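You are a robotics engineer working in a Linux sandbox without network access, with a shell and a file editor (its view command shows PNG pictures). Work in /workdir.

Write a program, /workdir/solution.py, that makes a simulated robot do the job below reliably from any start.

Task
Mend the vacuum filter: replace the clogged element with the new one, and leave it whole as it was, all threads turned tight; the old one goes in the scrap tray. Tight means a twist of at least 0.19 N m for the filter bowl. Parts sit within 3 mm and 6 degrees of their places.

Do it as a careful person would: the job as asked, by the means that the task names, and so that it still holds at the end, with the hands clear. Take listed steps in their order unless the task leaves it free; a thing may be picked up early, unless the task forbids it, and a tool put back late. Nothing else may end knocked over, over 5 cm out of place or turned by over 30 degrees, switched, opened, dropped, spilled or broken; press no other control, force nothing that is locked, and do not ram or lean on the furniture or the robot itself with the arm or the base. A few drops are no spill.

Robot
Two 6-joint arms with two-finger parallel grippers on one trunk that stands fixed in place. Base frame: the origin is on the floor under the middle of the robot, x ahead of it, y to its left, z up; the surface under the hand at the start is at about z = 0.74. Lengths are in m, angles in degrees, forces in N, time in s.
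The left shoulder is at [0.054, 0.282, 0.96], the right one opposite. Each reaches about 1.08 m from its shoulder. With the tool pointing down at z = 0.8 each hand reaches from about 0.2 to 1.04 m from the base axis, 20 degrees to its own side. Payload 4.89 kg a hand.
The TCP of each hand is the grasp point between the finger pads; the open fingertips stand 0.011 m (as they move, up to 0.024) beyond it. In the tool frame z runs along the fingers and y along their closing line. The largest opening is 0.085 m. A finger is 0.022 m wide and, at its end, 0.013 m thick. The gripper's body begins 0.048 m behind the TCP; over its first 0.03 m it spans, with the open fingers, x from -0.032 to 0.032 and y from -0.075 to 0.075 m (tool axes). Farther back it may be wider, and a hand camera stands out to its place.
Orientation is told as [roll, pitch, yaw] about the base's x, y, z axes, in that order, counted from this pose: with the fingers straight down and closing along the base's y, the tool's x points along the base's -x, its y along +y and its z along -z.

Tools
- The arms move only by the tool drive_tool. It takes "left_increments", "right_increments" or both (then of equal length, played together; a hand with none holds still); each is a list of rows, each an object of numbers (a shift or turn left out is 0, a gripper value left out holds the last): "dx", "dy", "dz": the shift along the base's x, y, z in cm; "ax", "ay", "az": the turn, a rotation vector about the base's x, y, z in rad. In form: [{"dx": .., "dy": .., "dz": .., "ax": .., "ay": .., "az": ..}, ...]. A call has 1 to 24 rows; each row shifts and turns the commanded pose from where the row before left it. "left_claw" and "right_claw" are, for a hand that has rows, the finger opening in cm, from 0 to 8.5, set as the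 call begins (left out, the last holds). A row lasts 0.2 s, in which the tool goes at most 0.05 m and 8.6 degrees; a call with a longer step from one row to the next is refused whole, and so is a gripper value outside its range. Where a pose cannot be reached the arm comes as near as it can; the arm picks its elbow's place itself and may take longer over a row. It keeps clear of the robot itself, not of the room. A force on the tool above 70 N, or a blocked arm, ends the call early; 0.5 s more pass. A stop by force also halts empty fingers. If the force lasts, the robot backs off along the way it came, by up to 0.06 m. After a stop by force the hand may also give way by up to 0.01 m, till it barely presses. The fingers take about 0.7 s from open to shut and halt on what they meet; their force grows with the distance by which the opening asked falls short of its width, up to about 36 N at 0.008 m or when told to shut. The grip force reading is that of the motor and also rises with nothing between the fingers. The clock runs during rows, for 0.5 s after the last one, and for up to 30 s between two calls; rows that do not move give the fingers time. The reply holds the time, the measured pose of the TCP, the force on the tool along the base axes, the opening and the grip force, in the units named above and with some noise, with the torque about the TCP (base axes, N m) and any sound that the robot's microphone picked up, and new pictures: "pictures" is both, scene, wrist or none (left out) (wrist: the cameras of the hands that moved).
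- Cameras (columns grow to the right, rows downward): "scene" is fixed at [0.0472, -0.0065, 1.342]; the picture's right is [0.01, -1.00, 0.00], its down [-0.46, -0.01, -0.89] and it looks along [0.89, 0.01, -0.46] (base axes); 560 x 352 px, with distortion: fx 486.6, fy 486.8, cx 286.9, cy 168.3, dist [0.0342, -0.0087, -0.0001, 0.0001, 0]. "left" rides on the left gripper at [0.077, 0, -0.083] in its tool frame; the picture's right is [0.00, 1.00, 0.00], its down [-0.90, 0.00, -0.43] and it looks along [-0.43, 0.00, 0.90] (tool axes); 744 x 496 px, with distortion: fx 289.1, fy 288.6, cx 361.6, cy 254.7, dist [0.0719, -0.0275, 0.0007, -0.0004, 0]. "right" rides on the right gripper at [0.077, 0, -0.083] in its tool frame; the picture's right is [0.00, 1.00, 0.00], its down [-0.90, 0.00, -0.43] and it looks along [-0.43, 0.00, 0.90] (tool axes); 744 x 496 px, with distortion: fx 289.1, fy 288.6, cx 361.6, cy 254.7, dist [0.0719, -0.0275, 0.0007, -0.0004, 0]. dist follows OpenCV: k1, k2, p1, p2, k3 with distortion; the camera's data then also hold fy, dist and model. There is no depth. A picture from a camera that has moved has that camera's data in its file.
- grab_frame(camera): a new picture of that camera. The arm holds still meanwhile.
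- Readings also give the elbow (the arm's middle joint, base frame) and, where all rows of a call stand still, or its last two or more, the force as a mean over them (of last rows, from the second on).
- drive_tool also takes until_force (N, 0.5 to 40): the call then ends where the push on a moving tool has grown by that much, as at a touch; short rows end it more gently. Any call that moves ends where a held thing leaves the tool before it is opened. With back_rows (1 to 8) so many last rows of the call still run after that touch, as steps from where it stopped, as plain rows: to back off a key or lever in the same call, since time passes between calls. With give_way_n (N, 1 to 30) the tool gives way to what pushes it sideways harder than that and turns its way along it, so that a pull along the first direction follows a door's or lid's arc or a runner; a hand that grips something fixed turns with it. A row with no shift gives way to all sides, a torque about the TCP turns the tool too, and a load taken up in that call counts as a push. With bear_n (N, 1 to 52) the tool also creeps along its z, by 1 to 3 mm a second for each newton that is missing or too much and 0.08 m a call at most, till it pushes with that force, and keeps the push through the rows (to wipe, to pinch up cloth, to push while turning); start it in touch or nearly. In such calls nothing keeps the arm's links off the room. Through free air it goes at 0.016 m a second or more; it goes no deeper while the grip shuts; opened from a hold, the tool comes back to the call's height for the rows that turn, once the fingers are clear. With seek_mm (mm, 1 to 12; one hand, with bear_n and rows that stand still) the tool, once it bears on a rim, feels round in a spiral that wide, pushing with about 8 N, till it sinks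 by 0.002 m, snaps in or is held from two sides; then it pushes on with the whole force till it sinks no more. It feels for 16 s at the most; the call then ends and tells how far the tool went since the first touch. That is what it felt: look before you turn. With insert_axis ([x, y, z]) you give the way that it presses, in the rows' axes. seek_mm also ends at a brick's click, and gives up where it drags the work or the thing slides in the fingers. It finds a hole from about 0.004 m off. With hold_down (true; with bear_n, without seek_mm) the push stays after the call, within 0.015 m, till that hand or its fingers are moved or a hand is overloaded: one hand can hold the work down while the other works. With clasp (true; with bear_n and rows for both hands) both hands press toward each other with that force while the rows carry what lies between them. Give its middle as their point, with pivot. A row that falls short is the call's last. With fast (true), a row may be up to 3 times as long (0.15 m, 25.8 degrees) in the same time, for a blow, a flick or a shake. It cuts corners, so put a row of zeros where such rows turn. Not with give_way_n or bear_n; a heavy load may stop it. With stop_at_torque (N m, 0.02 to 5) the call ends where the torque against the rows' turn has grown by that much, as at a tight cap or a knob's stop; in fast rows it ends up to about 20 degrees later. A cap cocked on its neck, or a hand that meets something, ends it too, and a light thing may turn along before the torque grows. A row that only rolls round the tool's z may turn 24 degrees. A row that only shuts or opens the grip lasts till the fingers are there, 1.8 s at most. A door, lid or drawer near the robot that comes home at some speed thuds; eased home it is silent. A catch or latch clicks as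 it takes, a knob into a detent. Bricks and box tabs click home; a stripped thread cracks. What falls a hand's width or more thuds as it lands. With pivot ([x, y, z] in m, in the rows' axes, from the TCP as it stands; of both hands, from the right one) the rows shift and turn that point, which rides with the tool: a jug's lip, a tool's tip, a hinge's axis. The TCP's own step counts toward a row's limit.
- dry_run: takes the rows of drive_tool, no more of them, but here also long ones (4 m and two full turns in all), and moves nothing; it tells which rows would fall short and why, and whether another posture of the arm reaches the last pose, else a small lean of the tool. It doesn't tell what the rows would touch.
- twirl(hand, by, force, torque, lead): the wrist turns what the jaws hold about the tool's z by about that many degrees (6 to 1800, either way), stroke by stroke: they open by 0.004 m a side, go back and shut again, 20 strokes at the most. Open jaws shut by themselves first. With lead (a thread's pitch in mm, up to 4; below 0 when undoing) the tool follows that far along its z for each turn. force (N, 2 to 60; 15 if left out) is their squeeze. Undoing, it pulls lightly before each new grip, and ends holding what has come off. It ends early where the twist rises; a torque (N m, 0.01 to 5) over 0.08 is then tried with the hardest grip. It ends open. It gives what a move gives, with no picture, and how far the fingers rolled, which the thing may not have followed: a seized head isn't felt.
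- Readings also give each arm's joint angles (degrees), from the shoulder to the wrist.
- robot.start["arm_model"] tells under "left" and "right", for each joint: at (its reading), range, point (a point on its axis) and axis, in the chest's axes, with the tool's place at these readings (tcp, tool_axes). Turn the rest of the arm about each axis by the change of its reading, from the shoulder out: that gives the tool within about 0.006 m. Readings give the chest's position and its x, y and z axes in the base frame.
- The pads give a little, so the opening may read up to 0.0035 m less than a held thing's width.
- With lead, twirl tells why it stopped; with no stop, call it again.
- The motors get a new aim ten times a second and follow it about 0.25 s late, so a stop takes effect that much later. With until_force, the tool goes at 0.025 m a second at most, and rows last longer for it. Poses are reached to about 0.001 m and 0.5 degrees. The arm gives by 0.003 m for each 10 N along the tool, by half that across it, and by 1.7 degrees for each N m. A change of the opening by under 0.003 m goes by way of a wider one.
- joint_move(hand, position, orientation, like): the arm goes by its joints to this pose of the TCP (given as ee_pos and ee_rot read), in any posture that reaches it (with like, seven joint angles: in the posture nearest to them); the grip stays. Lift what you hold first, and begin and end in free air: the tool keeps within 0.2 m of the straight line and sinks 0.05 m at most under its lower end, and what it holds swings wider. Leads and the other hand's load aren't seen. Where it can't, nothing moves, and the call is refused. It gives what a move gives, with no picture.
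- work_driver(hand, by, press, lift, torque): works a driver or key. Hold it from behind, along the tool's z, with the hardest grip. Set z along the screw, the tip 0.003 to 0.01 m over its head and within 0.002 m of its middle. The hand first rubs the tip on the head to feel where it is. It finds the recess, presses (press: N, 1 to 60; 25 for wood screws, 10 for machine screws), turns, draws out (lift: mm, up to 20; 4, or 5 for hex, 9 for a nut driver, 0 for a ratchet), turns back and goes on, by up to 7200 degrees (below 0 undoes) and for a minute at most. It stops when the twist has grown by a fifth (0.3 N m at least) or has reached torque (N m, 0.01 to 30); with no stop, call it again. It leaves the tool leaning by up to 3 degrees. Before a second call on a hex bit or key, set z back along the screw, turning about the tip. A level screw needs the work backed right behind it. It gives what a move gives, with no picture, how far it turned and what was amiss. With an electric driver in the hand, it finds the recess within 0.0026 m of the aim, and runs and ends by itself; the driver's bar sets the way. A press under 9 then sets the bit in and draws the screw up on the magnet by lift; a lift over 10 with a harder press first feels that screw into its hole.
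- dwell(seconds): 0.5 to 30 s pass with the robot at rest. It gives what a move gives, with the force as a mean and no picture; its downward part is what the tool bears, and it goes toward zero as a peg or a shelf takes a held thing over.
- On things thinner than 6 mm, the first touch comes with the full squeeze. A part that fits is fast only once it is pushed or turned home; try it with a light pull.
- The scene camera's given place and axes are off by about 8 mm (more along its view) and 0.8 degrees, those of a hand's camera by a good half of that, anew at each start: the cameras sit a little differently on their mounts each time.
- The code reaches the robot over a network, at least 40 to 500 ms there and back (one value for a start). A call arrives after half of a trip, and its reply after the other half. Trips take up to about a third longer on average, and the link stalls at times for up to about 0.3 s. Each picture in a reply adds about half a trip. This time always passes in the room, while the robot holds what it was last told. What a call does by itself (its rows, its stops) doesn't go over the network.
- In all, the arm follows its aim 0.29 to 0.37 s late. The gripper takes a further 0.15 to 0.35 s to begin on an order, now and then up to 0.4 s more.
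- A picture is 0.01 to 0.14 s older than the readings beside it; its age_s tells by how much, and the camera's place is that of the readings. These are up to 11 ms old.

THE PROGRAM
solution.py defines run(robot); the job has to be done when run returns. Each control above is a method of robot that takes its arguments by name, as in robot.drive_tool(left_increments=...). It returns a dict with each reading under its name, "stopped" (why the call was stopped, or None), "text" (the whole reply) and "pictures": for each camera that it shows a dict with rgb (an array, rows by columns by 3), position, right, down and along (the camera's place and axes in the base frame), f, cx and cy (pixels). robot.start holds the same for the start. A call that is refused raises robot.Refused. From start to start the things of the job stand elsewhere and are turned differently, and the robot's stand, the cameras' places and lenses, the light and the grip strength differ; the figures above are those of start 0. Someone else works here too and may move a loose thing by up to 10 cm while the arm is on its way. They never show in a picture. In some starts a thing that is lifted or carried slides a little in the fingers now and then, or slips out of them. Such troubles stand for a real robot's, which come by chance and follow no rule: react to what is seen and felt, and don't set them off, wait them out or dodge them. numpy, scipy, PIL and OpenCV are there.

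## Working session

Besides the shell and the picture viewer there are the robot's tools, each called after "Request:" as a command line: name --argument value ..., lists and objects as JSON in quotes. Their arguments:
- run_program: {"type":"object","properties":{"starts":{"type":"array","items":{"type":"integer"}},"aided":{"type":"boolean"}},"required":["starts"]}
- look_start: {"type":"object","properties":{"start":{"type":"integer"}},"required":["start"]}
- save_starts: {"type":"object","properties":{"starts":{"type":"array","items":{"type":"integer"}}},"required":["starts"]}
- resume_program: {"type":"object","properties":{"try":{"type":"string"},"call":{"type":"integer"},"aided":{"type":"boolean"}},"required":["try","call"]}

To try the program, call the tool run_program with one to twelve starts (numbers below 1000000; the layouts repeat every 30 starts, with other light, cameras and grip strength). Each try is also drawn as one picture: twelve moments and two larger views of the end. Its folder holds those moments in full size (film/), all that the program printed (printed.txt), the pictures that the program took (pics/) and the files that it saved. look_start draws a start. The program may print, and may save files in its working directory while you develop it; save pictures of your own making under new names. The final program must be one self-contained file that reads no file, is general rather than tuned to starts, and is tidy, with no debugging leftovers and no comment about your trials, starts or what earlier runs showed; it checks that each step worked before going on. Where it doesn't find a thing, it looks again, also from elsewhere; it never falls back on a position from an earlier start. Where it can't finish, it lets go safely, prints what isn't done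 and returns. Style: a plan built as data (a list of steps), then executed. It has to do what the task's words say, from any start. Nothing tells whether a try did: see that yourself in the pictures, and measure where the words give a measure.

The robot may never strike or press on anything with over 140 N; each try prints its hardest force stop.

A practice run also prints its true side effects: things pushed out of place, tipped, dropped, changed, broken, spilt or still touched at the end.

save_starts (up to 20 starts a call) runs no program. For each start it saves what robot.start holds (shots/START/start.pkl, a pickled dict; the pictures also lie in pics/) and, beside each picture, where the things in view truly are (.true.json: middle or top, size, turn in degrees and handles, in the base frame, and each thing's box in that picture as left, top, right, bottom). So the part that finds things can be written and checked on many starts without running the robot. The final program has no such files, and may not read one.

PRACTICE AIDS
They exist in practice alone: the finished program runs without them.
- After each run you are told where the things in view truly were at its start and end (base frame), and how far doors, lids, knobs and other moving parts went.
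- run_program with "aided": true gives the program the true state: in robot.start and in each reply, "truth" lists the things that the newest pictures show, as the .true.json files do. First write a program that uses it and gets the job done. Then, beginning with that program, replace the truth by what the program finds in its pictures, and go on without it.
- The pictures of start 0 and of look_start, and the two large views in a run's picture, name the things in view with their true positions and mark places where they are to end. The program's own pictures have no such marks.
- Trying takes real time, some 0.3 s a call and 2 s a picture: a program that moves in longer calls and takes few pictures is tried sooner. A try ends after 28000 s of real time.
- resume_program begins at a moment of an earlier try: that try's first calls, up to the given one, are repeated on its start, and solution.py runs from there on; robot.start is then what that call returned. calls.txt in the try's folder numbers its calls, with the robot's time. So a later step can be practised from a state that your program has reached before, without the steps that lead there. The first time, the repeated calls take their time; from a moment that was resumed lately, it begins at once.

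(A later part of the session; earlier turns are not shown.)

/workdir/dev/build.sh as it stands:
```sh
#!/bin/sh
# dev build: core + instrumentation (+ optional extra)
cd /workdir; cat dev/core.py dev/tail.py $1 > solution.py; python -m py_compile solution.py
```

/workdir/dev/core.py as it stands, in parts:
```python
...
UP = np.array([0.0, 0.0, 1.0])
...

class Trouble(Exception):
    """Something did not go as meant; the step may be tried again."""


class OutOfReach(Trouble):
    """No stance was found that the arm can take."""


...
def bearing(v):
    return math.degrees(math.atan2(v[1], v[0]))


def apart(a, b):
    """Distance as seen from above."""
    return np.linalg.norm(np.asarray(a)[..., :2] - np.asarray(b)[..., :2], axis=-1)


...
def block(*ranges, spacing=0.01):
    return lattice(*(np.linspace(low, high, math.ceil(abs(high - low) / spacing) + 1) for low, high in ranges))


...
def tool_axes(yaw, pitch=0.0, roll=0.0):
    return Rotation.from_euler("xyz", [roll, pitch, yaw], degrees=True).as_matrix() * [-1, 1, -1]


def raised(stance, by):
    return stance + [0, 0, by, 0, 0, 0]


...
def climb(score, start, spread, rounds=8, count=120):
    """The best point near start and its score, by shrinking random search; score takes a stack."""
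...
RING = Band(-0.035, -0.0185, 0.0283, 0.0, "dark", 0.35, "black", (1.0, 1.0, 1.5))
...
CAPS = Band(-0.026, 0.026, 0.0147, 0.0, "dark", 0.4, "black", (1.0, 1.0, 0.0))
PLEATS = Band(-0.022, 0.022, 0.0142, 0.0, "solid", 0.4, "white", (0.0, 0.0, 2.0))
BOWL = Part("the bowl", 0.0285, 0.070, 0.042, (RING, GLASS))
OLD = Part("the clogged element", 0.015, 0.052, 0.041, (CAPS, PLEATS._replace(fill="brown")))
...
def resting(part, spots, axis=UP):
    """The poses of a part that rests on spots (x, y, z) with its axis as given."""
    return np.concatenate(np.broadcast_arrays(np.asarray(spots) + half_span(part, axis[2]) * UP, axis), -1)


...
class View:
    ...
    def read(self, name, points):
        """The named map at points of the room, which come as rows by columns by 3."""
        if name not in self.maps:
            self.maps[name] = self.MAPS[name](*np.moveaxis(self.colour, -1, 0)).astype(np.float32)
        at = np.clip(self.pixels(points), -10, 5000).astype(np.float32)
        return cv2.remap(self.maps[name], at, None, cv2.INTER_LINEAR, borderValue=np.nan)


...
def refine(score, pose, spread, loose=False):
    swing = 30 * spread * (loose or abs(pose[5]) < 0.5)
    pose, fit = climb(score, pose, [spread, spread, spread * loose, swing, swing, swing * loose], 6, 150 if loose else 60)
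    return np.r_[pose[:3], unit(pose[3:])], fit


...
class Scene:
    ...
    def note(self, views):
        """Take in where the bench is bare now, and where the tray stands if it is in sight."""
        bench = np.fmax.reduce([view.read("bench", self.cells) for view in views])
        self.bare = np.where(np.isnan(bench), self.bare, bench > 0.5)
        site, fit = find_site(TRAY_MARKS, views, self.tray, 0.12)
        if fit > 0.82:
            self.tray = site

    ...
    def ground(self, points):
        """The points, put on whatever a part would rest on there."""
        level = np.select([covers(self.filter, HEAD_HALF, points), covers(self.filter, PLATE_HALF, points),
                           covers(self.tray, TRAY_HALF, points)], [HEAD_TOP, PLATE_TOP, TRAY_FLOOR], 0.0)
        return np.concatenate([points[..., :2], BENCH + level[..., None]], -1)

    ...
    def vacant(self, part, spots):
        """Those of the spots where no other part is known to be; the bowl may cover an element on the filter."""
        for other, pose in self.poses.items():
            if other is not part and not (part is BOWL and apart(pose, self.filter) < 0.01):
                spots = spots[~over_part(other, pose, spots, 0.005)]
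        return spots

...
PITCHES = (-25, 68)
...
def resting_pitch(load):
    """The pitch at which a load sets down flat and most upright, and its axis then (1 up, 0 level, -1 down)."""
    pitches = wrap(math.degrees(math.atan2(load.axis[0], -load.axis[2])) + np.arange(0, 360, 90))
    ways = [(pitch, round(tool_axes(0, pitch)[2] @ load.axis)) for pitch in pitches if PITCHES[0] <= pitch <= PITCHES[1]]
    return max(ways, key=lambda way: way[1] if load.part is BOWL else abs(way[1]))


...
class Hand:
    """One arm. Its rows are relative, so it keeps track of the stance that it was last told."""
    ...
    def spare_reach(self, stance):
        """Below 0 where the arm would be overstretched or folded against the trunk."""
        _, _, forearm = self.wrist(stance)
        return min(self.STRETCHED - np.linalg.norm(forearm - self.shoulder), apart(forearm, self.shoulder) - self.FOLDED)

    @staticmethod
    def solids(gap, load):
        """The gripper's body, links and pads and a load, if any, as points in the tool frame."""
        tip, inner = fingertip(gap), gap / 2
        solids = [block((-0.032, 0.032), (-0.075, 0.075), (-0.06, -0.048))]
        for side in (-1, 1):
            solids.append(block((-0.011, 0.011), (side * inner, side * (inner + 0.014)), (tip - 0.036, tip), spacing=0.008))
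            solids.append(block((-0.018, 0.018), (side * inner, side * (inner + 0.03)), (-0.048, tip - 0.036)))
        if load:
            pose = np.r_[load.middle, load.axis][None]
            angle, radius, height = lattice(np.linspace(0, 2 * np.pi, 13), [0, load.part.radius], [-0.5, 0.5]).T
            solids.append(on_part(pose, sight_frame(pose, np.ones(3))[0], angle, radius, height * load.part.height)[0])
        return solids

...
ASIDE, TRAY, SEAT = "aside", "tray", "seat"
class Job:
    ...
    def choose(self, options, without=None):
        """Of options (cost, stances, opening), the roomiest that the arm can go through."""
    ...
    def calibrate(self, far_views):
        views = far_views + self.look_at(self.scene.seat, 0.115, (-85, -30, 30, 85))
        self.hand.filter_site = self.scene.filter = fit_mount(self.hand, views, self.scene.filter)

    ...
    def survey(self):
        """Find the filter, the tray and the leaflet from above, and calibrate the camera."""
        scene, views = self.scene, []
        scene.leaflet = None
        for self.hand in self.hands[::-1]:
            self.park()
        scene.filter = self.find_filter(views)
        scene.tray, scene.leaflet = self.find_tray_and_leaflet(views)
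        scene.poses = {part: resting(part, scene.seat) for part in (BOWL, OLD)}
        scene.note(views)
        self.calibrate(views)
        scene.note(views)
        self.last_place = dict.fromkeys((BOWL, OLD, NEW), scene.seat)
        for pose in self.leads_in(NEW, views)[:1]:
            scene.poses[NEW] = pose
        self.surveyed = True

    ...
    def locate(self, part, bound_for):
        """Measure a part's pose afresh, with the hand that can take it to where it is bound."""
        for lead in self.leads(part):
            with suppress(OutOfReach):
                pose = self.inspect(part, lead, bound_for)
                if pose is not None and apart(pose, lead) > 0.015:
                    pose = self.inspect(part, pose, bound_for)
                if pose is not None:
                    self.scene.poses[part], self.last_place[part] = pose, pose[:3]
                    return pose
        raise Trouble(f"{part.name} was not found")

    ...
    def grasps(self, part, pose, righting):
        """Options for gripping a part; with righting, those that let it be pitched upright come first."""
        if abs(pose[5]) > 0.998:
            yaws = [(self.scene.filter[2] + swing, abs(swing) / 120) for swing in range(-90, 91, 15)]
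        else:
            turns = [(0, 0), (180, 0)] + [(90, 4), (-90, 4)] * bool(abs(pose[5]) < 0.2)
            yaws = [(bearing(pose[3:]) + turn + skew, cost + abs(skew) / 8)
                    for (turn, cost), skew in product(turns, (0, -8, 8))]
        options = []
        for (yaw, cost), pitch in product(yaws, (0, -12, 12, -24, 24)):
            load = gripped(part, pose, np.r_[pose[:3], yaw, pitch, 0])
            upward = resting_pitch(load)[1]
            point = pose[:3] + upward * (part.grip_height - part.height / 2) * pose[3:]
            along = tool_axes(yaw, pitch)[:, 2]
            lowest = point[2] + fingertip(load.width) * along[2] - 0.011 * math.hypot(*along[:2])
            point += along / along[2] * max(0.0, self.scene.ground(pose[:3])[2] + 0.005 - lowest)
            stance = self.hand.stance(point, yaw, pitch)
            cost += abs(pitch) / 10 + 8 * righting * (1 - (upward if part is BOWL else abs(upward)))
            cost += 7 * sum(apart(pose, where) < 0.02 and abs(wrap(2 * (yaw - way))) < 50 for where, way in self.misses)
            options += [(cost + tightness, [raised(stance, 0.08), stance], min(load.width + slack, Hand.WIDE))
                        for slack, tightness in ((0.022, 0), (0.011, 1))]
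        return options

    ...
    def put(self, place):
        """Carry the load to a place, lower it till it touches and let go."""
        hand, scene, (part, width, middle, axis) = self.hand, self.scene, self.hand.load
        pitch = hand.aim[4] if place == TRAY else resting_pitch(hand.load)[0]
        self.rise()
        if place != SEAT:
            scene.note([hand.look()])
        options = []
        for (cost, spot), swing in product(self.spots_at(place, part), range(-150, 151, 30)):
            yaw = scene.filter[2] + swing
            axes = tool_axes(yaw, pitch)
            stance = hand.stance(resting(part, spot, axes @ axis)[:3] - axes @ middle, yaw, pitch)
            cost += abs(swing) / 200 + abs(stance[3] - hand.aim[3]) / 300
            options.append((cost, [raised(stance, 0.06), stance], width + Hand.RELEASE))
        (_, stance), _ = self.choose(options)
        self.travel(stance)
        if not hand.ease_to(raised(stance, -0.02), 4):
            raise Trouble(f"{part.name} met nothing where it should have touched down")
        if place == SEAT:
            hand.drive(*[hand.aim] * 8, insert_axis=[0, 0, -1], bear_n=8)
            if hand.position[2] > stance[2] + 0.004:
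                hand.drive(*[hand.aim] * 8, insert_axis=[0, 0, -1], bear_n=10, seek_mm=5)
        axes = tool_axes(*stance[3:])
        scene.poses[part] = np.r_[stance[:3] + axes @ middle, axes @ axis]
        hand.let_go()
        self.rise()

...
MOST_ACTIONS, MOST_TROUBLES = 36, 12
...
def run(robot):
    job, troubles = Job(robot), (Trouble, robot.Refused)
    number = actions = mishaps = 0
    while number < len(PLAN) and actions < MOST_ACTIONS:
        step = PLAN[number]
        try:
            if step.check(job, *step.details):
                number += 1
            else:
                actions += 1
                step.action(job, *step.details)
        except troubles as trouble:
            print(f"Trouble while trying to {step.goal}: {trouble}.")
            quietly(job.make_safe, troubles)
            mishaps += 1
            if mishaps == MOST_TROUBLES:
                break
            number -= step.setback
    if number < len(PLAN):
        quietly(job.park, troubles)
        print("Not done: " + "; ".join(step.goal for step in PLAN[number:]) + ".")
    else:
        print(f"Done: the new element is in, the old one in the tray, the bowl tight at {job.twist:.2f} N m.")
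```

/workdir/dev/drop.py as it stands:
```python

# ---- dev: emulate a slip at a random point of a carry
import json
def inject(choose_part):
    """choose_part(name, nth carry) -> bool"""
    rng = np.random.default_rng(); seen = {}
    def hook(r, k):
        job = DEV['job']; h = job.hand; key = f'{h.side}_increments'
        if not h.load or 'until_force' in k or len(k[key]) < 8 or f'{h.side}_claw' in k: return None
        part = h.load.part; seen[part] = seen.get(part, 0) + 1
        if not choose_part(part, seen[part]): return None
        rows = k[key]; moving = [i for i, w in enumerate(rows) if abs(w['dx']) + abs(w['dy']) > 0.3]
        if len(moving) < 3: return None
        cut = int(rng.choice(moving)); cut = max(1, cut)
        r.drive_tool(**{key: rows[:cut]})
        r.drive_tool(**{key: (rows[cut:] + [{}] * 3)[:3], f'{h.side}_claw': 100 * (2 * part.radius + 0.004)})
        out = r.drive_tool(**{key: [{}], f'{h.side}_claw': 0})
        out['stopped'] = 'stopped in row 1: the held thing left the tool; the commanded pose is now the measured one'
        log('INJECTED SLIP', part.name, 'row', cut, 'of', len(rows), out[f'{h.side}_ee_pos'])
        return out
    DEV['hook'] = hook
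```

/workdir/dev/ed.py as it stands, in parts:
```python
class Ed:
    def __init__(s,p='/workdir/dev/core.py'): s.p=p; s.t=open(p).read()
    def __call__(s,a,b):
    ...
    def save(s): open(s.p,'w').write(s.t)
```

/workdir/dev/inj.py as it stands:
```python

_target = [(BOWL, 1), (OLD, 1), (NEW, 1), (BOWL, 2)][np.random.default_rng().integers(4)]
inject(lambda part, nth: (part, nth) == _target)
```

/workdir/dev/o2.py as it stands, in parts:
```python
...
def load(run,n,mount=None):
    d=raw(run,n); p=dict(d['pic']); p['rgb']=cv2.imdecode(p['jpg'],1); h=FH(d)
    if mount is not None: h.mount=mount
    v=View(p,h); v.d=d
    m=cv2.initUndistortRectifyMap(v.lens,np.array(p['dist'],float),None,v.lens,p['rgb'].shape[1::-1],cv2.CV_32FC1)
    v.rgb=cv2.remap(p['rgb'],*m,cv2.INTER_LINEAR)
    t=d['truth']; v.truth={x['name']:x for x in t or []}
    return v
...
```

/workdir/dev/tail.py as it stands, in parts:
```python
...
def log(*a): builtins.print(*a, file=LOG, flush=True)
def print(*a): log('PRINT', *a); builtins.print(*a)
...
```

```bash
cd /workdir; grep -vE "has_colour|find_site" runs/020_start74/log.txt | sed -n '/INJECTED/,/CHECK seat the new/p' | cut -c1-200 | sed -n 12,130p
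```

```text
   * likely_poses 2.1s ('the bowl', 4050, [([0.462, -0.141, 0.775], 1, 0.86)])
   * measure 4.0s ('the bowl', [0.4625, -0.1404, 0.775], [0.0, 0.0, 1.0], 'tilt', 0, 'fit', 0.78, 'TRUE', ([0.462, -0.139, 0.775], 'tilt', 0, 'yaw', -5.0))
   * is_at 11.6s ('the bowl', 'aside', True)
==== CHECK put the clogged element in the scrap tray
   * choose 0.7s (28, [0.38, 0.064, 1.04, -45.192, 0.0], 0.085, 'awk', np.float64(0.0))
  104 r t=260.2 n=12 {'right_claw': 8.5} p=[0.3812, 0.0638, 1.0405] r=[0.0, 0.0, 44.7] F=[0.2, 0.3, -0.2] M=[-0.01, -0.02, -0.01] gap=0.0854
  105 VIEW v019
  106 r t=265.0 n=14 {'right_claw': 8.5} p=[0.3811, 0.064, 1.0414] r=[-0.1, 0.0, -45.3] F=[-0.5, 0.2, 0.4] M=[-0.05, 0.03, 0.0] gap=0.0854
  107 VIEW v020
   * likely_poses 6.3s ('the clogged element', 42380, [([0.401, 0.135, 0.755], 90, 0.73), ([0.402, 0.135, 0.755], 90, 0.4), ([0.401, 0.135, 0.755], 90, 0.32), ([0.392, 0.318, 0.755], 90, 0.21), ([0.39
   * choose 1.5s (28, [0.401, 0.135, 0.851, 44.808, 0.0], 0.085, 'awk', np.float64(0.0))
  109 r t=272.0 n=9 {'right_claw': 8.5} p=[0.4015, 0.1334, 0.8595] r=[0.1, -0.1, -45.1] F=[0.0, 0.4, -0.9] M=[0.01, 0.0, 0.01] gap=0.0854
  110 VIEW v021
  111 r t=276.7 n=14 {'right_claw': 8.5} p=[0.4018, 0.1337, 0.8597] r=[-0.1, -0.1, 44.9] F=[0.3, -0.8, 0.1] M=[-0.04, -0.02, -0.01] gap=0.0854
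  112 VIEW v022
   * likely_poses 1.2s ('the clogged element', 1053, [([0.402, 0.133, 0.755], 90, 0.62)])
   * likely_poses 1.5s ('the clogged element', 4050, [([0.398, 0.133, 0.768], 54, 0.68)])
   * measure 3.7s ('the clogged element', [0.3988, 0.1333, 0.7675], [-0.17, 0.77, 0.61], 'tilt', 52, 'fit', 0.56, 'TRUE', ([0.402, 0.134, 0.755], 'tilt', 90, 'yaw', 180.0))
   * is_at 26.0s ('the clogged element', 'tray', False)
>> pick the clogged element
   * choose 1.2s (60, [0.399, 0.133, 0.769, 102.184, 0.0], 0.052, 'awk', np.float64(1.68))
  114 r t=283.7 n=10 {'right_claw': 5.2} p=[0.4009, 0.1319, 0.8594] r=[0.2, -0.1, 102.0] F=[-0.4, -0.2, -0.4] M=[0.01, -0.02, -0.01] gap=0.0521
  115 VIEW v023
  116 r t=286.1 n=1 {'until_force': 5} p=[0.4003, 0.1325, 0.8539] r=[0.2, -0.1, 102.0] F=[-0.9, -0.8, 0.1] M=[0.02, 0.0, 0.0] gap=0.0521
  117 r t=287.5 n=1 {'until_force': 5} p=[0.3994, 0.1329, 0.8469] r=[0.2, -0.1, 102.0] F=[-0.5, -1.2, 0.1] M=[-0.03, 0.0, -0.02] gap=0.0521
  118 r t=288.9 n=1 {'until_force': 5} p=[0.4, 0.1324, 0.841] r=[0.2, -0.1, 102.0] F=[-0.1, 0.1, -0.3] M=[0.03, -0.03, 0.01] gap=0.0521
  119 r t=290.3 n=1 {'until_force': 5} p=[0.3995, 0.1327, 0.8346] r=[-0.2, -0.1, 102.5] F=[0.2, -0.5, -0.1] M=[-0.02, 0.0, -0.01] gap=0.0521
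  120 r t=291.6 n=1 {'until_force': 5} p=[0.399, 0.1325, 0.8278] r=[-0.1, -0.1, 102.4] F=[0.1, -0.3, 0.1] M=[0.02, 0.03, -0.01] gap=0.0521
  121 r t=293.0 n=1 {'until_force': 5} p=[0.4002, 0.1319, 0.8194] r=[-0.1, -0.1, 102.4] F=[0.2, -0.1, -0.3] M=[0.03, 0.02, 0.0] gap=0.0521
  122 r t=294.5 n=1 {'until_force': 5} p=[0.4001, 0.1333, 0.8151] r=[-0.1, -0.1, 102.4] F=[0.9, 0.5, -0.1] M=[0.0, -0.01, -0.01] gap=0.0521
  123 r t=295.9 n=1 {'until_force': 5} p=[0.3996, 0.1337, 0.808] r=[-0.1, -0.1, 102.4] F=[0.0, 0.0, -0.2] M=[-0.02, -0.02, 0.03] gap=0.0521
  124 r t=297.3 n=1 {'until_force': 5} p=[0.4002, 0.1325, 0.8024] r=[-0.1, -0.1, 102.4] F=[-0.2, 0.5, -0.1] M=[-0.01, -0.01, -0.01] gap=0.0521
  125 r t=298.7 n=1 {'until_force': 5} p=[0.4003, 0.1321, 0.794] r=[-0.1, -0.1, 102.4] F=[-0.1, 1.2, 0.6] M=[0.0, -0.01, 0.02] gap=0.0521
  126 r t=300.2 n=1 {'until_force': 5} p=[0.3999, 0.1324, 0.7882] r=[-0.1, -0.1, 102.4] F=[-0.4, -1.1, -0.5] M=[0.0, 0.0, -0.02] gap=0.0521
  127 r t=301.6 n=1 {'until_force': 5} p=[0.4, 0.1321, 0.7815] r=[-0.1, -0.1, 101.8] F=[-0.4, 0.0, -0.3] M=[0.0, 0.02, 0.01] gap=0.0521
  128 r t=303.0 n=1 {'until_force': 5} p=[0.4001, 0.1342, 0.7763] r=[-0.1, -0.1, 101.8] F=[1.4, 0.1, -0.2] M=[-0.01, 0.04, 0.03] gap=0.0521
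  129 r t=304.4 n=1 {'until_force': 5} p=[0.4009, 0.1321, 0.7689] r=[-0.1, -0.1, 101.8] F=[-0.2, 0.3, 0.2] M=[-0.04, -0.03, 0.03] gap=0.0521
  130 r t=307.1 n=2 {'right_claw': 0.0} p=[0.4009, 0.1321, 0.7689] r=[0.0, 0.1, 102.1] F=[0.1, 0.1, 0.2] M=[-0.03, -0.02, 0.04] gap=0.0286
  131 r t=308.9 n=1 {'until_force': 10} p=[0.3995, 0.1336, 0.7832] r=[0.0, 0.1, 102.1] F=[0.8, -0.3, -0.4] M=[0.01, -0.02, 0.0] gap=0.0286
   * take_up 0.0s ([-0.0005, 0.0, 0.0012], [-0.79, -0.0, -0.61])
>> put tray
  132 r t=310.6 n=3  p=[0.398, 0.1336, 0.8283] r=[0.0, 0.0, 102.1] F=[0.4, 0.0, 0.5] M=[-0.02, 0.02, -0.01] gap=0.0
PRINT Trouble while trying to put the clogged element in the scrap tray: the clogged element slipped out of the fingers.
>> make_safe
  133 r t=312.3 n=1 {'right_claw': 1.9} p=[0.398, 0.1337, 0.8282] r=[0.0, 0.1, 102.1] F=[-0.8, 0.8, 0.5] M=[0.0, 0.02, -0.02] gap=0.0188
  134 r t=313.7 n=1  p=[0.3978, 0.1334, 0.86] r=[0.0, 0.1, 102.1] F=[0.2, 0.3, -0.4] M=[-0.01, -0.02, 0.03] gap=0.0188
==== CHECK unscrew the bowl and stand it aside
   * choose 0.3s (28, [0.462, -0.14, 0.88, -45.192, 0.0], 0.085, 'awk', np.float64(0.0))
  136 r t=318.7 n=12 {'right_claw': 8.5} p=[0.4611, -0.1395, 0.8812] r=[0.3, 0.0, 44.8] F=[-0.2, -0.7, -0.9] M=[0.01, -0.02, 0.0] gap=0.0853
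  137 VIEW v024
  138 r t=323.5 n=14 {'right_claw': 8.5} p=[0.4623, -0.1402, 0.8801] r=[0.1, 0.2, -45.2] F=[0.8, 1.2, 0.0] M=[0.02, 0.02, 0.01] gap=0.0853
  139 VIEW v025
   * likely_poses 0.8s ('the bowl', 2106, [([0.463, -0.14, 0.775], 0, 0.82)])
   * likely_poses 0.7s ('the bowl', 4050, [([0.463, -0.139, 0.775], 2, 0.82)])
   * measure 2.5s ('the bowl', [0.4633, -0.1394, 0.775], [0.0, 0.0, 1.0], 'tilt', 0, 'fit', 0.71, 'TRUE', ([0.462, -0.139, 0.775], 'tilt', 0, 'yaw', -5.0))
   * is_at 9.9s ('the bowl', 'aside', True)
==== CHECK put the clogged element in the scrap tray
   * choose 0.7s (28, [0.398, 0.134, 1.04, 44.808, 0.0], 0.085, 'awk', np.float64(0.0))
  141 r t=330.0 n=13 {'right_claw': 8.5} p=[0.3982, 0.1339, 1.0399] r=[0.0, 0.1, -45.2] F=[0.4, -0.4, -0.6] M=[-0.01, -0.01, 0.02] gap=0.0853
  142 VIEW v026
  143 r t=334.7 n=14 {'right_claw': 8.5} p=[0.3979, 0.1343, 1.0398] r=[0.2, 0.2, 44.9] F=[0.4, 0.1, 0.9] M=[-0.03, 0.03, 0.01] gap=0.0853
  144 VIEW v027
   * likely_poses 3.7s ('the clogged element', 42341, [([0.386, 0.13, 0.755], 90, 0.64), ([0.385, 0.129, 0.755], 90, 0.48), ([0.385, 0.14, 0.755], 90, 0.24), ([0.385, 0.13, 0.755], 90, 0.19), ([0.445,
   * choose 1.0s (28, [0.386, 0.13, 0.851, -45.192, 0.0], 0.085, 'awk', np.float64(0.0))
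  146 r t=341.9 n=9 {'right_claw': 8.5} p=[0.385, 0.1295, 0.8586] r=[0.2, 0.2, 44.8] F=[-0.5, -1.3, -0.3] M=[0.04, -0.02, 0.0] gap=0.0853
  147 VIEW v028
  148 r t=346.7 n=14 {'right_claw': 8.5} p=[0.3848, 0.1296, 0.8598] r=[0.0, 0.1, -45.3] F=[-0.1, -0.2, 0.4] M=[-0.01, 0.03, 0.02] gap=0.0853
  149 VIEW v029
   * likely_poses 1.2s ('the clogged element', 1053, [([0.385, 0.129, 0.755], 90, 0.7)])
   * likely_poses 0.6s ('the clogged element', 4050, [([0.383, 0.129, 0.763], 70, 0.69)])
   * measure 2.3s ('the clogged element', [0.3852, 0.1283, 0.755], [-0.15, 0.99, 0.0], 'tilt', 90, 'fit', 0.6, 'TRUE', ([0.385, 0.129, 0.755], 'tilt', 90, 'yaw', -172.0))
   * is_at 22.5s ('the clogged element', 'tray', False)
>> pick the clogged element
   * choose 0.9s (120, [0.385, 0.128, 0.769, 98.574, 0.0], 0.052, 'awk', np.float64(0.0))
  151 r t=355.5 n=20 {'right_claw': 5.2} p=[0.3844, 0.1293, 0.8588] r=[0.2, 0.1, 98.7] F=[-0.5, -0.5, 0.0] M=[-0.01, 0.01, -0.01] gap=0.0523
  152 VIEW v030
  153 r t=357.8 n=1 {'until_force': 5} p=[0.3852, 0.128, 0.8535] r=[0.2, 0.2, 98.6] F=[0.6, -0.4, -0.1] M=[0.03, -0.02, -0.02] gap=0.0523
  154 r t=359.3 n=1 {'until_force': 5} p=[0.3866, 0.1292, 0.8474] r=[0.2, 0.2, 98.6] F=[0.6, -0.7, -0.2] M=[-0.03, -0.03, 0.02] gap=0.0523
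  155 r t=360.8 n=1 {'until_force': 5} p=[0.3867, 0.1283, 0.8402] r=[0.2, 0.2, 98.6] F=[0.5, 0.5, -0.4] M=[0.01, 0.0, 0.0] gap=0.0523
  156 r t=362.3 n=1 {'until_force': 5} p=[0.3848, 0.1282, 0.8331] r=[0.2, 0.2, 98.6] F=[-0.4, -0.1, 0.5] M=[0.0, -0.01, -0.04] gap=0.0523
  157 r t=363.6 n=1 {'until_force': 5} p=[0.3853, 0.1266, 0.8264] r=[-0.2, 0.2, 98.6] F=[-0.8, -0.5, -0.5] M=[0.02, 0.03, -0.02] gap=0.0523
  158 r t=365.0 n=1 {'until_force': 5} p=[0.3849, 0.1274, 0.8207] r=[-0.2, 0.2, 98.6] F=[-0.5, 0.0, 0.3] M=[-0.01, 0.0, 0.04] gap=0.0523
  159 r t=366.3 n=1 {'until_force': 5} p=[0.3845, 0.1291, 0.8158] r=[-0.2, 0.2, 98.6] F=[-0.3, 0.5, -0.4] M=[0.03, 0.01, 0.01] gap=0.0523
  160 r t=367.9 n=1 {'until_force': 5} p=[0.3847, 0.1284, 0.8089] r=[-0.2, 0.2, 98.6] F=[0.4, -0.2, 0.1] M=[-0.01, -0.02, 0.0] gap=0.0523
  161 r t=369.2 n=1 {'until_force': 5} p=[0.3842, 0.1287, 0.8018] r=[-0.2, 0.2, 98.6] F=[-0.2, -0.8, 0.3] M=[0.01, 0.01, 0.0] gap=0.0523
  162 r t=370.6 n=1 {'until_force': 5} p=[0.3857, 0.1291, 0.7951] r=[-0.2, 0.2, 98.6] F=[-0.5, -0.4, -0.2] M=[-0.02, -0.03, 0.0] gap=0.0523
  163 r t=372.1 n=1 {'until_force': 5} p=[0.3854, 0.1287, 0.7879] r=[-0.2, 0.2, 98.6] F=[0.0, -0.4, -0.2] M=[0.01, 0.02, 0.0] gap=0.0523
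  164 r t=373.5 n=1 {'until_force': 5} p=[0.3854, 0.1278, 0.7824] r=[-0.2, 0.2, 98.6] F=[0.4, -0.1, -0.6] M=[0.01, 0.0, -0.02] gap=0.0523
  165 r t=374.9 n=1 {'until_force': 5} p=[0.3852, 0.1292, 0.776] r=[0.1, -0.2, 98.6] F=[-0.6, 0.1, 0.3] M=[-0.01, 0.01, 0.01] gap=0.0523
  166 r t=376.2 n=1 {'until_force': 5} p=[0.3846, 0.1286, 0.768] r=[0.1, -0.2, 98.6] F=[0.8, 0.4, 0.8] M=[0.01, 0.03, 0.0] gap=0.0523
  167 r t=378.4 n=2 {'right_claw': 0.0} p=[0.3845, 0.1286, 0.7681] r=[0.1, -0.2, 98.6] F=[-0.3, 0.0, -0.5] M=[0.0, -0.02, -0.03] gap=0.0286
  168 r t=380.1 n=1 {'until_force': 10} p=[0.3849, 0.1298, 0.7826] r=[0.1, -0.2, 98.6] F=[-1.7, -0.1, 1.7] M=[-0.01, 0.04, 0.01] gap=0.0264
   * take_up 0.0s ([0.0002, -0.0, 0.0133], [-1.0, -0.0, 0.0])
>> put tray
  169 r t=381.9 n=3  p=[0.3838, 0.1284, 0.8291] r=[0.1, -0.2, 98.6] F=[-0.4, 0.5, 0.7] M=[-0.02, 0.0, 0.0] gap=0.0027
PRINT Trouble while trying to put the clogged element in the scrap tray: the clogged element slipped out of the fingers.
>> make_safe
  170 r t=383.8 n=1 {'right_claw': 2.17} p=[0.3839, 0.1283, 0.8291] r=[0.1, -0.2, 98.6] F=[-0.1, -0.5, -0.1] M=[-0.01, 0.02, -0.03] gap=0.0221
  171 r t=385.1 n=1  p=[0.3847, 0.1289, 0.8571] r=[0.1, -0.2, 98.6] F=[0.1, 0.1, 0.2] M=[0.0, -0.01, 0.0] gap=0.0221
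==== CHECK unscrew the bowl and stand it aside
   * choose 0.3s (28, [0.463, -0.139, 0.88, -45.192, 0.0], 0.085, 'awk', np.float64(0.0))
  173 r t=390.2 n=12 {'right_claw': 8.5} p=[0.4639, -0.1405, 0.8789] r=[0.2, 0.0, 44.9] F=[-0.6, 0.4, -0.1] M=[0.0, 0.01, 0.02] gap=0.0851
  174 VIEW v031
  175 r t=395.1 n=14 {'right_claw': 8.5} p=[0.4634, -0.1404, 0.8799] r=[0.2, 0.0, -45.2] F=[0.6, 0.1, -1.3] M=[0.01, -0.02, 0.0] gap=0.0851
  176 VIEW v032
   * likely_poses 1.4s ('the bowl', 2106, [([0.462, -0.14, 0.775], 0, 0.84)])
   * likely_poses 2.9s ('the bowl', 4050, [([0.461, -0.14, 0.777], 1, 0.85)])
   * measure 6.1s ('the bowl', [0.4618, -0.1394, 0.775], [0.0, 0.0, 1.0], 'tilt', 0, 'fit', 0.75, 'TRUE', ([0.462, -0.139, 0.775], 'tilt', 0, 'yaw', -5.0))
   * is_at 14.4s ('the bowl', 'aside', True)
==== CHECK put the clogged element in the scrap tray
   * choose 1.0s (28, [0.384, 0.128, 1.04, 44.808, 0.0], 0.085, 'awk', np.float64(0.0))
  178 r t=402.5 n=13 {'right_claw': 8.5} p=[0.3832, 0.1268, 1.039] r=[0.1, 0.0, -45.2] F=[-0.1, -0.4, -0.8] M=[-0.02, 0.03, 0.02] gap=0.0851
  179 VIEW v033
  180 r t=407.3 n=14 {'right_claw': 8.5} p=[0.3847, 0.1276, 1.0387] r=[0.2, 0.0, 44.7] F=[0.6, -0.7, -0.2] M=[-0.01, -0.01, -0.03] gap=0.0851
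  181 VIEW v034
   * likely_poses 9.9s ('the clogged element', 42263, [([0.391, 0.129, 0.755], 90, 0.64), ([0.391, 0.128, 0.755], 90, 0.5), ([0.39, 0.139, 0.755], 90, 0.22), ([0.448, -0.184, 0.755], 90, 0.2), ([0.394
   * choose 1.1s (28, [0.391, 0.129, 0.851, -45.192, 0.0], 0.085, 'awk', np.float64(0.0))
  183 r t=414.8 n=9 {'right_claw': 8.5} p=[0.3928, 0.1287, 0.8608] r=[0.1, 0.1, 44.6] F=[-0.4, 0.2, -0.4] M=[0.0, 0.01, -0.03] gap=0.0851
  184 VIEW v035
```

```bash
cd /workdir; cat > /tmp/fits.py <<'EOF'
import re,glob,ast,numpy as np,collections
D=collections.defaultdict(list)
for f in sorted(glob.glob('runs/01[6-9]*/log.txt')+glob.glob('runs/02*/log.txt')):
    if '020_start66' in f or '020_start76' in f: continue
    for l in open(f):
        m=re.match(r'\s+\* measure [\d.]+s (.*)',l)
        if not m: continue
        t=ast.literal_eval(m.group(1))
        name,p,a,_,til,_,fit,_,tr=t
        if not tr: continue
        err=np.linalg.norm(np.array(p)-tr[0])
        tt=tr[2]
        kind=(name,'onfilter' if tr[0][2]>0.8 else ('lying' if 60<tt<120 else 'up' if tt<10 else 'other'))
        D[kind].append((fit,err*1000,min(abs(til-tt),abs(180-til-tt)),f))
for k,v in sorted(D.items()):
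    g=[x for x in v if x[1]<15]
    if not g: continue
    fit=np.array([x[0] for x in g]);e=np.array([x[1] for x in g])
    print(k,len(v),len(g),'fit min %.2f p10 %.2f med %.2f'%(fit.min(),np.percentile(fit,10),np.median(fit)),'err med %.1f p90 %.1f max %.1f'%(np.median(e),np.percentile(e,90),e.max()),'tilt bad',[(x[2],x[3][5:-8]) for x in g if x[2]>8])
    print('    far:',[(x[0],round(x[1]),x[3][5:-8]) for x in v if x[1]>=15 and x[0]>0.3])
EOF
dev/py /tmp/fits.py
```

```text
('the bowl', 'lying') 93 28 fit min 0.61 p10 0.64 med 0.73 err med 1.5 p90 2.1 max 4.1 tilt bad []
    far: [(0.36, 1430, '020_start65'), (0.32, 1433, '020_start65'), (0.34, 1429, '020_start65')]
('the bowl', 'onfilter') 113 113 fit min 0.50 p10 0.54 med 0.61 err med 1.3 p90 9.3 max 9.6 tilt bad []
    far: []
('the bowl', 'other') 1 1 fit min 0.68 p10 0.68 med 0.68 err med 0.1 p90 0.1 max 0.1 tilt bad []
    far: []
('the bowl', 'up') 127 120 fit min 0.59 p10 0.65 med 0.71 err med 0.8 p90 1.4 max 2.1 tilt bad []
    far: [(0.41, 24, '017_start5'), (0.58, 177, '019_start0'), (0.58, 175, '019_start0')]
('the clogged element', 'lying') 19 19 fit min 0.53 p10 0.58 med 0.69 err med 0.9 p90 1.5 max 12.9 tilt bad [(38, '020_start74')]
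    far: []
('the clogged element', 'onfilter') 37 37 fit min 0.68 p10 0.75 med 0.79 err med 0.8 p90 1.5 max 2.4 tilt bad []
    far: []
('the clogged element', 'up') 97 89 fit min 0.33 p10 0.67 med 0.72 err med 1.1 p90 2.1 max 7.9 tilt bad []
    far: [(0.7, 379, '017_start11'), (0.35, 874, '017_start11')]
('the new element', 'lying') 19 15 fit min 0.38 p10 0.41 med 0.47 err med 1.6 p90 2.8 max 5.2 tilt bad [(13, '017_start6')]
    far: []
('the new element', 'onfilter') 43 43 fit min 0.63 p10 0.72 med 0.79 err med 0.9 p90 1.7 max 2.6 tilt bad []
    far: []
('the new element', 'other') 5 3 fit min 0.76 p10 0.78 med 0.84 err med 0.3 p90 0.7 max 0.8 tilt bad []
    far: [(0.78, 257, '017_start6'), (0.72, 152, '019_start0')]
('the new element', 'up') 50 42 fit min 0.60 p10 0.73 med 0.86 err med 0.9 p90 1.5 max 1.7 tilt bad []
    far: [(0.41, 740, '017_start6'), (0.32, 738, '019_start6')]
```

```bash
cd /workdir; cp dev/core.py dev/core_v3.py; cat dev/ed.py; dev/py - <<'EOF'
import re
p='/workdir/dev/core.py'; s=open(p).read()
def rep(a,b):
    global s
    assert s.count(a)==1,(s.count(a),a); s=s.replace(a,b)
rep('''        scene.poses = {part: resting(part, scene.seat) for part in (BOWL, OLD)}
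        scene.note(views)
        self.calibrate(views)
        scene.note(views)
''','''        scene.poses = {BOWL: resting(BOWL, scene.seat)}
        scene.note(views)
        self.calibrate(views)
        scene.poses = {part: resting(part, scene.seat) for part in (BOWL, OLD)}
        scene.note(views)
''')
rep('''        """Those of the spots where no other part is known to be; the bowl may cover an element on the filter."""
        for other, pose in self.poses.items():
            if other is not part and not (part is BOWL and apart(pose, self.filter) < 0.01):
''','''        """Those of the spots where no other part is known to be; the bowl may cover an element anywhere."""
        for other, pose in self.poses.items():
            if part not in (other, BOWL):
''')
rep('''            options.append((cost, [raised(stance, 0.06), stance], width + Hand.RELEASE))
        (_, stance), _ = self.choose(options)
''','''            stances = [raised(stance, 0.06), stance]
            if place == ASIDE and not upward:
                stances.append(hand.stance(spot + 0.035 * UP, bearing(-axes @ axis), PITCHES[0]))
            options.append((cost, stances, width + Hand.RELEASE))
        stance = self.choose(options)[0][1]
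''')
rep('''        """Carry the load to a place, lower it till it touches and let go."""
        hand, scene, (part, width, middle, axis) = self.hand, self.scene, self.hand.load
        pitch = hand.aim[4] if place == TRAY else resting_pitch(hand.load)[0]
''','''        """Carry the load to a place, lower it till it touches and let go.

        One that cannot be stood up from this grip is laid so that the next grip can do it.
        """
        hand, scene, (part, width, middle, axis) = self.hand, self.scene, self.hand.load
        pitch, upward = resting_pitch(hand.load)
        if place == TRAY:
            pitch = hand.aim[4]
''')
rep("self.scene.ground(pose[:3])[2] + 0.005 - lowest","self.scene.ground(pose[:3])[2] + 0.003 - lowest")
rep('''class Trouble(Exception):
    """Something did not go as meant; the step may be tried again."""
''','''class Trouble(Exception):
    """Something did not go as meant; the step may be tried again."""


class NotFound(Trouble):
    """A part was looked for all over the bench in vain."""
''')
rep('''raise Trouble(f"{part.name} was not found")''','''raise NotFound(f"{part.name} was not found")''')
rep('''            mishaps += 1
            if mishaps == MOST_TROUBLES:
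''','''            mishaps += MOST_TROUBLES // 3 if isinstance(trouble, NotFound) else 1
            if mishaps >= MOST_TROUBLES:
''')
rep('''    pose, fit = climb(score, pose, [spread, spread, spread * loose, swing, swing, swing * loose], 6, 150 if loose else 60)
''','''    spreads = [spread, spread, spread * loose, swing, swing, swing * loose]
    pose, fit = climb(score, pose, spreads, 6, 150 if loose else 60)
''')
rep('''    ways = [(pitch, round(tool_axes(0, pitch)[2] @ load.axis)) for pitch in pitches if PITCHES[0] <= pitch <= PITCHES[1]]
''','''    ways = [(pitch, round(tool_axes(0, pitch)[2] @ load.axis))
            for pitch in pitches if PITCHES[0] <= pitch <= PITCHES[1]]
''')
rep('''        return min(self.STRETCHED - np.linalg.norm(forearm - self.shoulder), apart(forearm, self.shoulder) - self.FOLDED)
''','''        return min(self.STRETCHED - np.linalg.norm(forearm - self.shoulder),
                   apart(forearm, self.shoulder) - self.FOLDED)
''')
rep('''        for side in (-1, 1):
            solids.append(block((-0.011, 0.011), (side * inner, side * (inner + 0.014)), (tip - 0.036, tip), spacing=0.008))
            solids.append(block((-0.018, 0.018), (side * inner, side * (inner + 0.03)), (-0.048, tip - 0.036)))
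''','''        pad = block((-0.011, 0.011), (inner, inner + 0.014), (tip - 0.036, tip), spacing=0.008)
        link = block((-0.018, 0.018), (inner, inner + 0.03), (-0.048, tip - 0.036))
        solids += [solid * [1, side, 1] for solid, side in product((pad, link), (-1, 1))]
''')
open(p,'w').write(s)
EOF
awk 'length>120' dev/core.py; grep -n "def resting_pitch" -A8 dev/core.py; sh dev/build.sh "dev/drop.py dev/inj.py"
```

```text
class Ed:
    def __init__(s,p='/workdir/dev/core.py'): s.p=p; s.t=open(p).read()
    def __call__(s,a,b):
        assert s.t.count(a)==1,(s.t.count(a),a); s.t=s.t.replace(a,b)
    def between(s,a,b,new):
        assert s.t.count(a)==1,(s.t.count(a),a); i=s.t.index(a); j=s.t.index(b,i); s.t=s.t[:i]+new+s.t[j:]
    def save(s): open(s.p,'w').write(s.t)
524:def resting_pitch(load):
525-    """The pitch at which a load sets down flat and most upright, and its axis then (1 up, 0 level, -1 down)."""
526-    pitches = wrap(math.degrees(math.atan2(load.axis[0], -load.axis[2])) + np.arange(0, 360, 90))
527-    ways = [(pitch, round(tool_axes(0, pitch)[2] @ load.axis))
528-            for pitch in pitches if PITCHES[0] <= pitch <= PITCHES[1]]
529-    return max(ways, key=lambda way: way[1] if load.part is BOWL else abs(way[1]))
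530-
531-
532-def fingertip(gap):
```

```bash
cd /workdir; grep -E "measure .*the bowl" runs/020_start65/log.txt | cut -c1-130 | awk '{print $6,$7,$8,$13,$15}' | sort -k5 -n -r | head -12
```

```text
[0.5207, -0.039, 0.775], 0, 0.75,
[0.5539, 0.0265, 0.775], 0, 0.67,
[0.386, -0.0991, 0.817], 0, 0.59,
[0.7733, -0.5839, 0.7694], 32, 0.36,
[0.7791, -0.5839, 0.7652], 30, 0.34,
[0.7746, -0.585, 0.7726], 26, 0.32,
[0.7723, -0.5862, 0.7732], 33, 0.3,
[0.771, -0.5807, 0.7769], 34, 0.29,
[0.7788, -0.5936, 0.775], 0, 0.27,
[0.7348, -0.5896, 0.7685], 90, 0.27,
[0.3645, -0.1137, 0.8105], 90, 0.27,
[0.3667, -0.1168, 0.8105], 90, 0.26,
```

```bash
cd /workdir; cd dev; ./py - <<'EOF'
from ed import Ed
e=Ed()
e('"name radius height grip_height bands"','"name radius height grip_height least_fit bands"')
e('0.070, 0.042, (RING','0.070, 0.042, 0.42, (RING')
e('0.052, 0.041, (CAPS, PLEATS._r','0.052, 0.041, 0.36, (CAPS, PLEATS._r')
e('0.052, 0.041, (CAPS, PLEATS))','0.052, 0.041, 0.36, (CAPS, PLEATS))')
e('if fit > 0.36 and (part','if fit > part.least_fit and (part')
e.save()
EOF
cd ..; awk 'length>120' dev/core.py; cp dev/core.py solution.py
```

```text
(no output)
```

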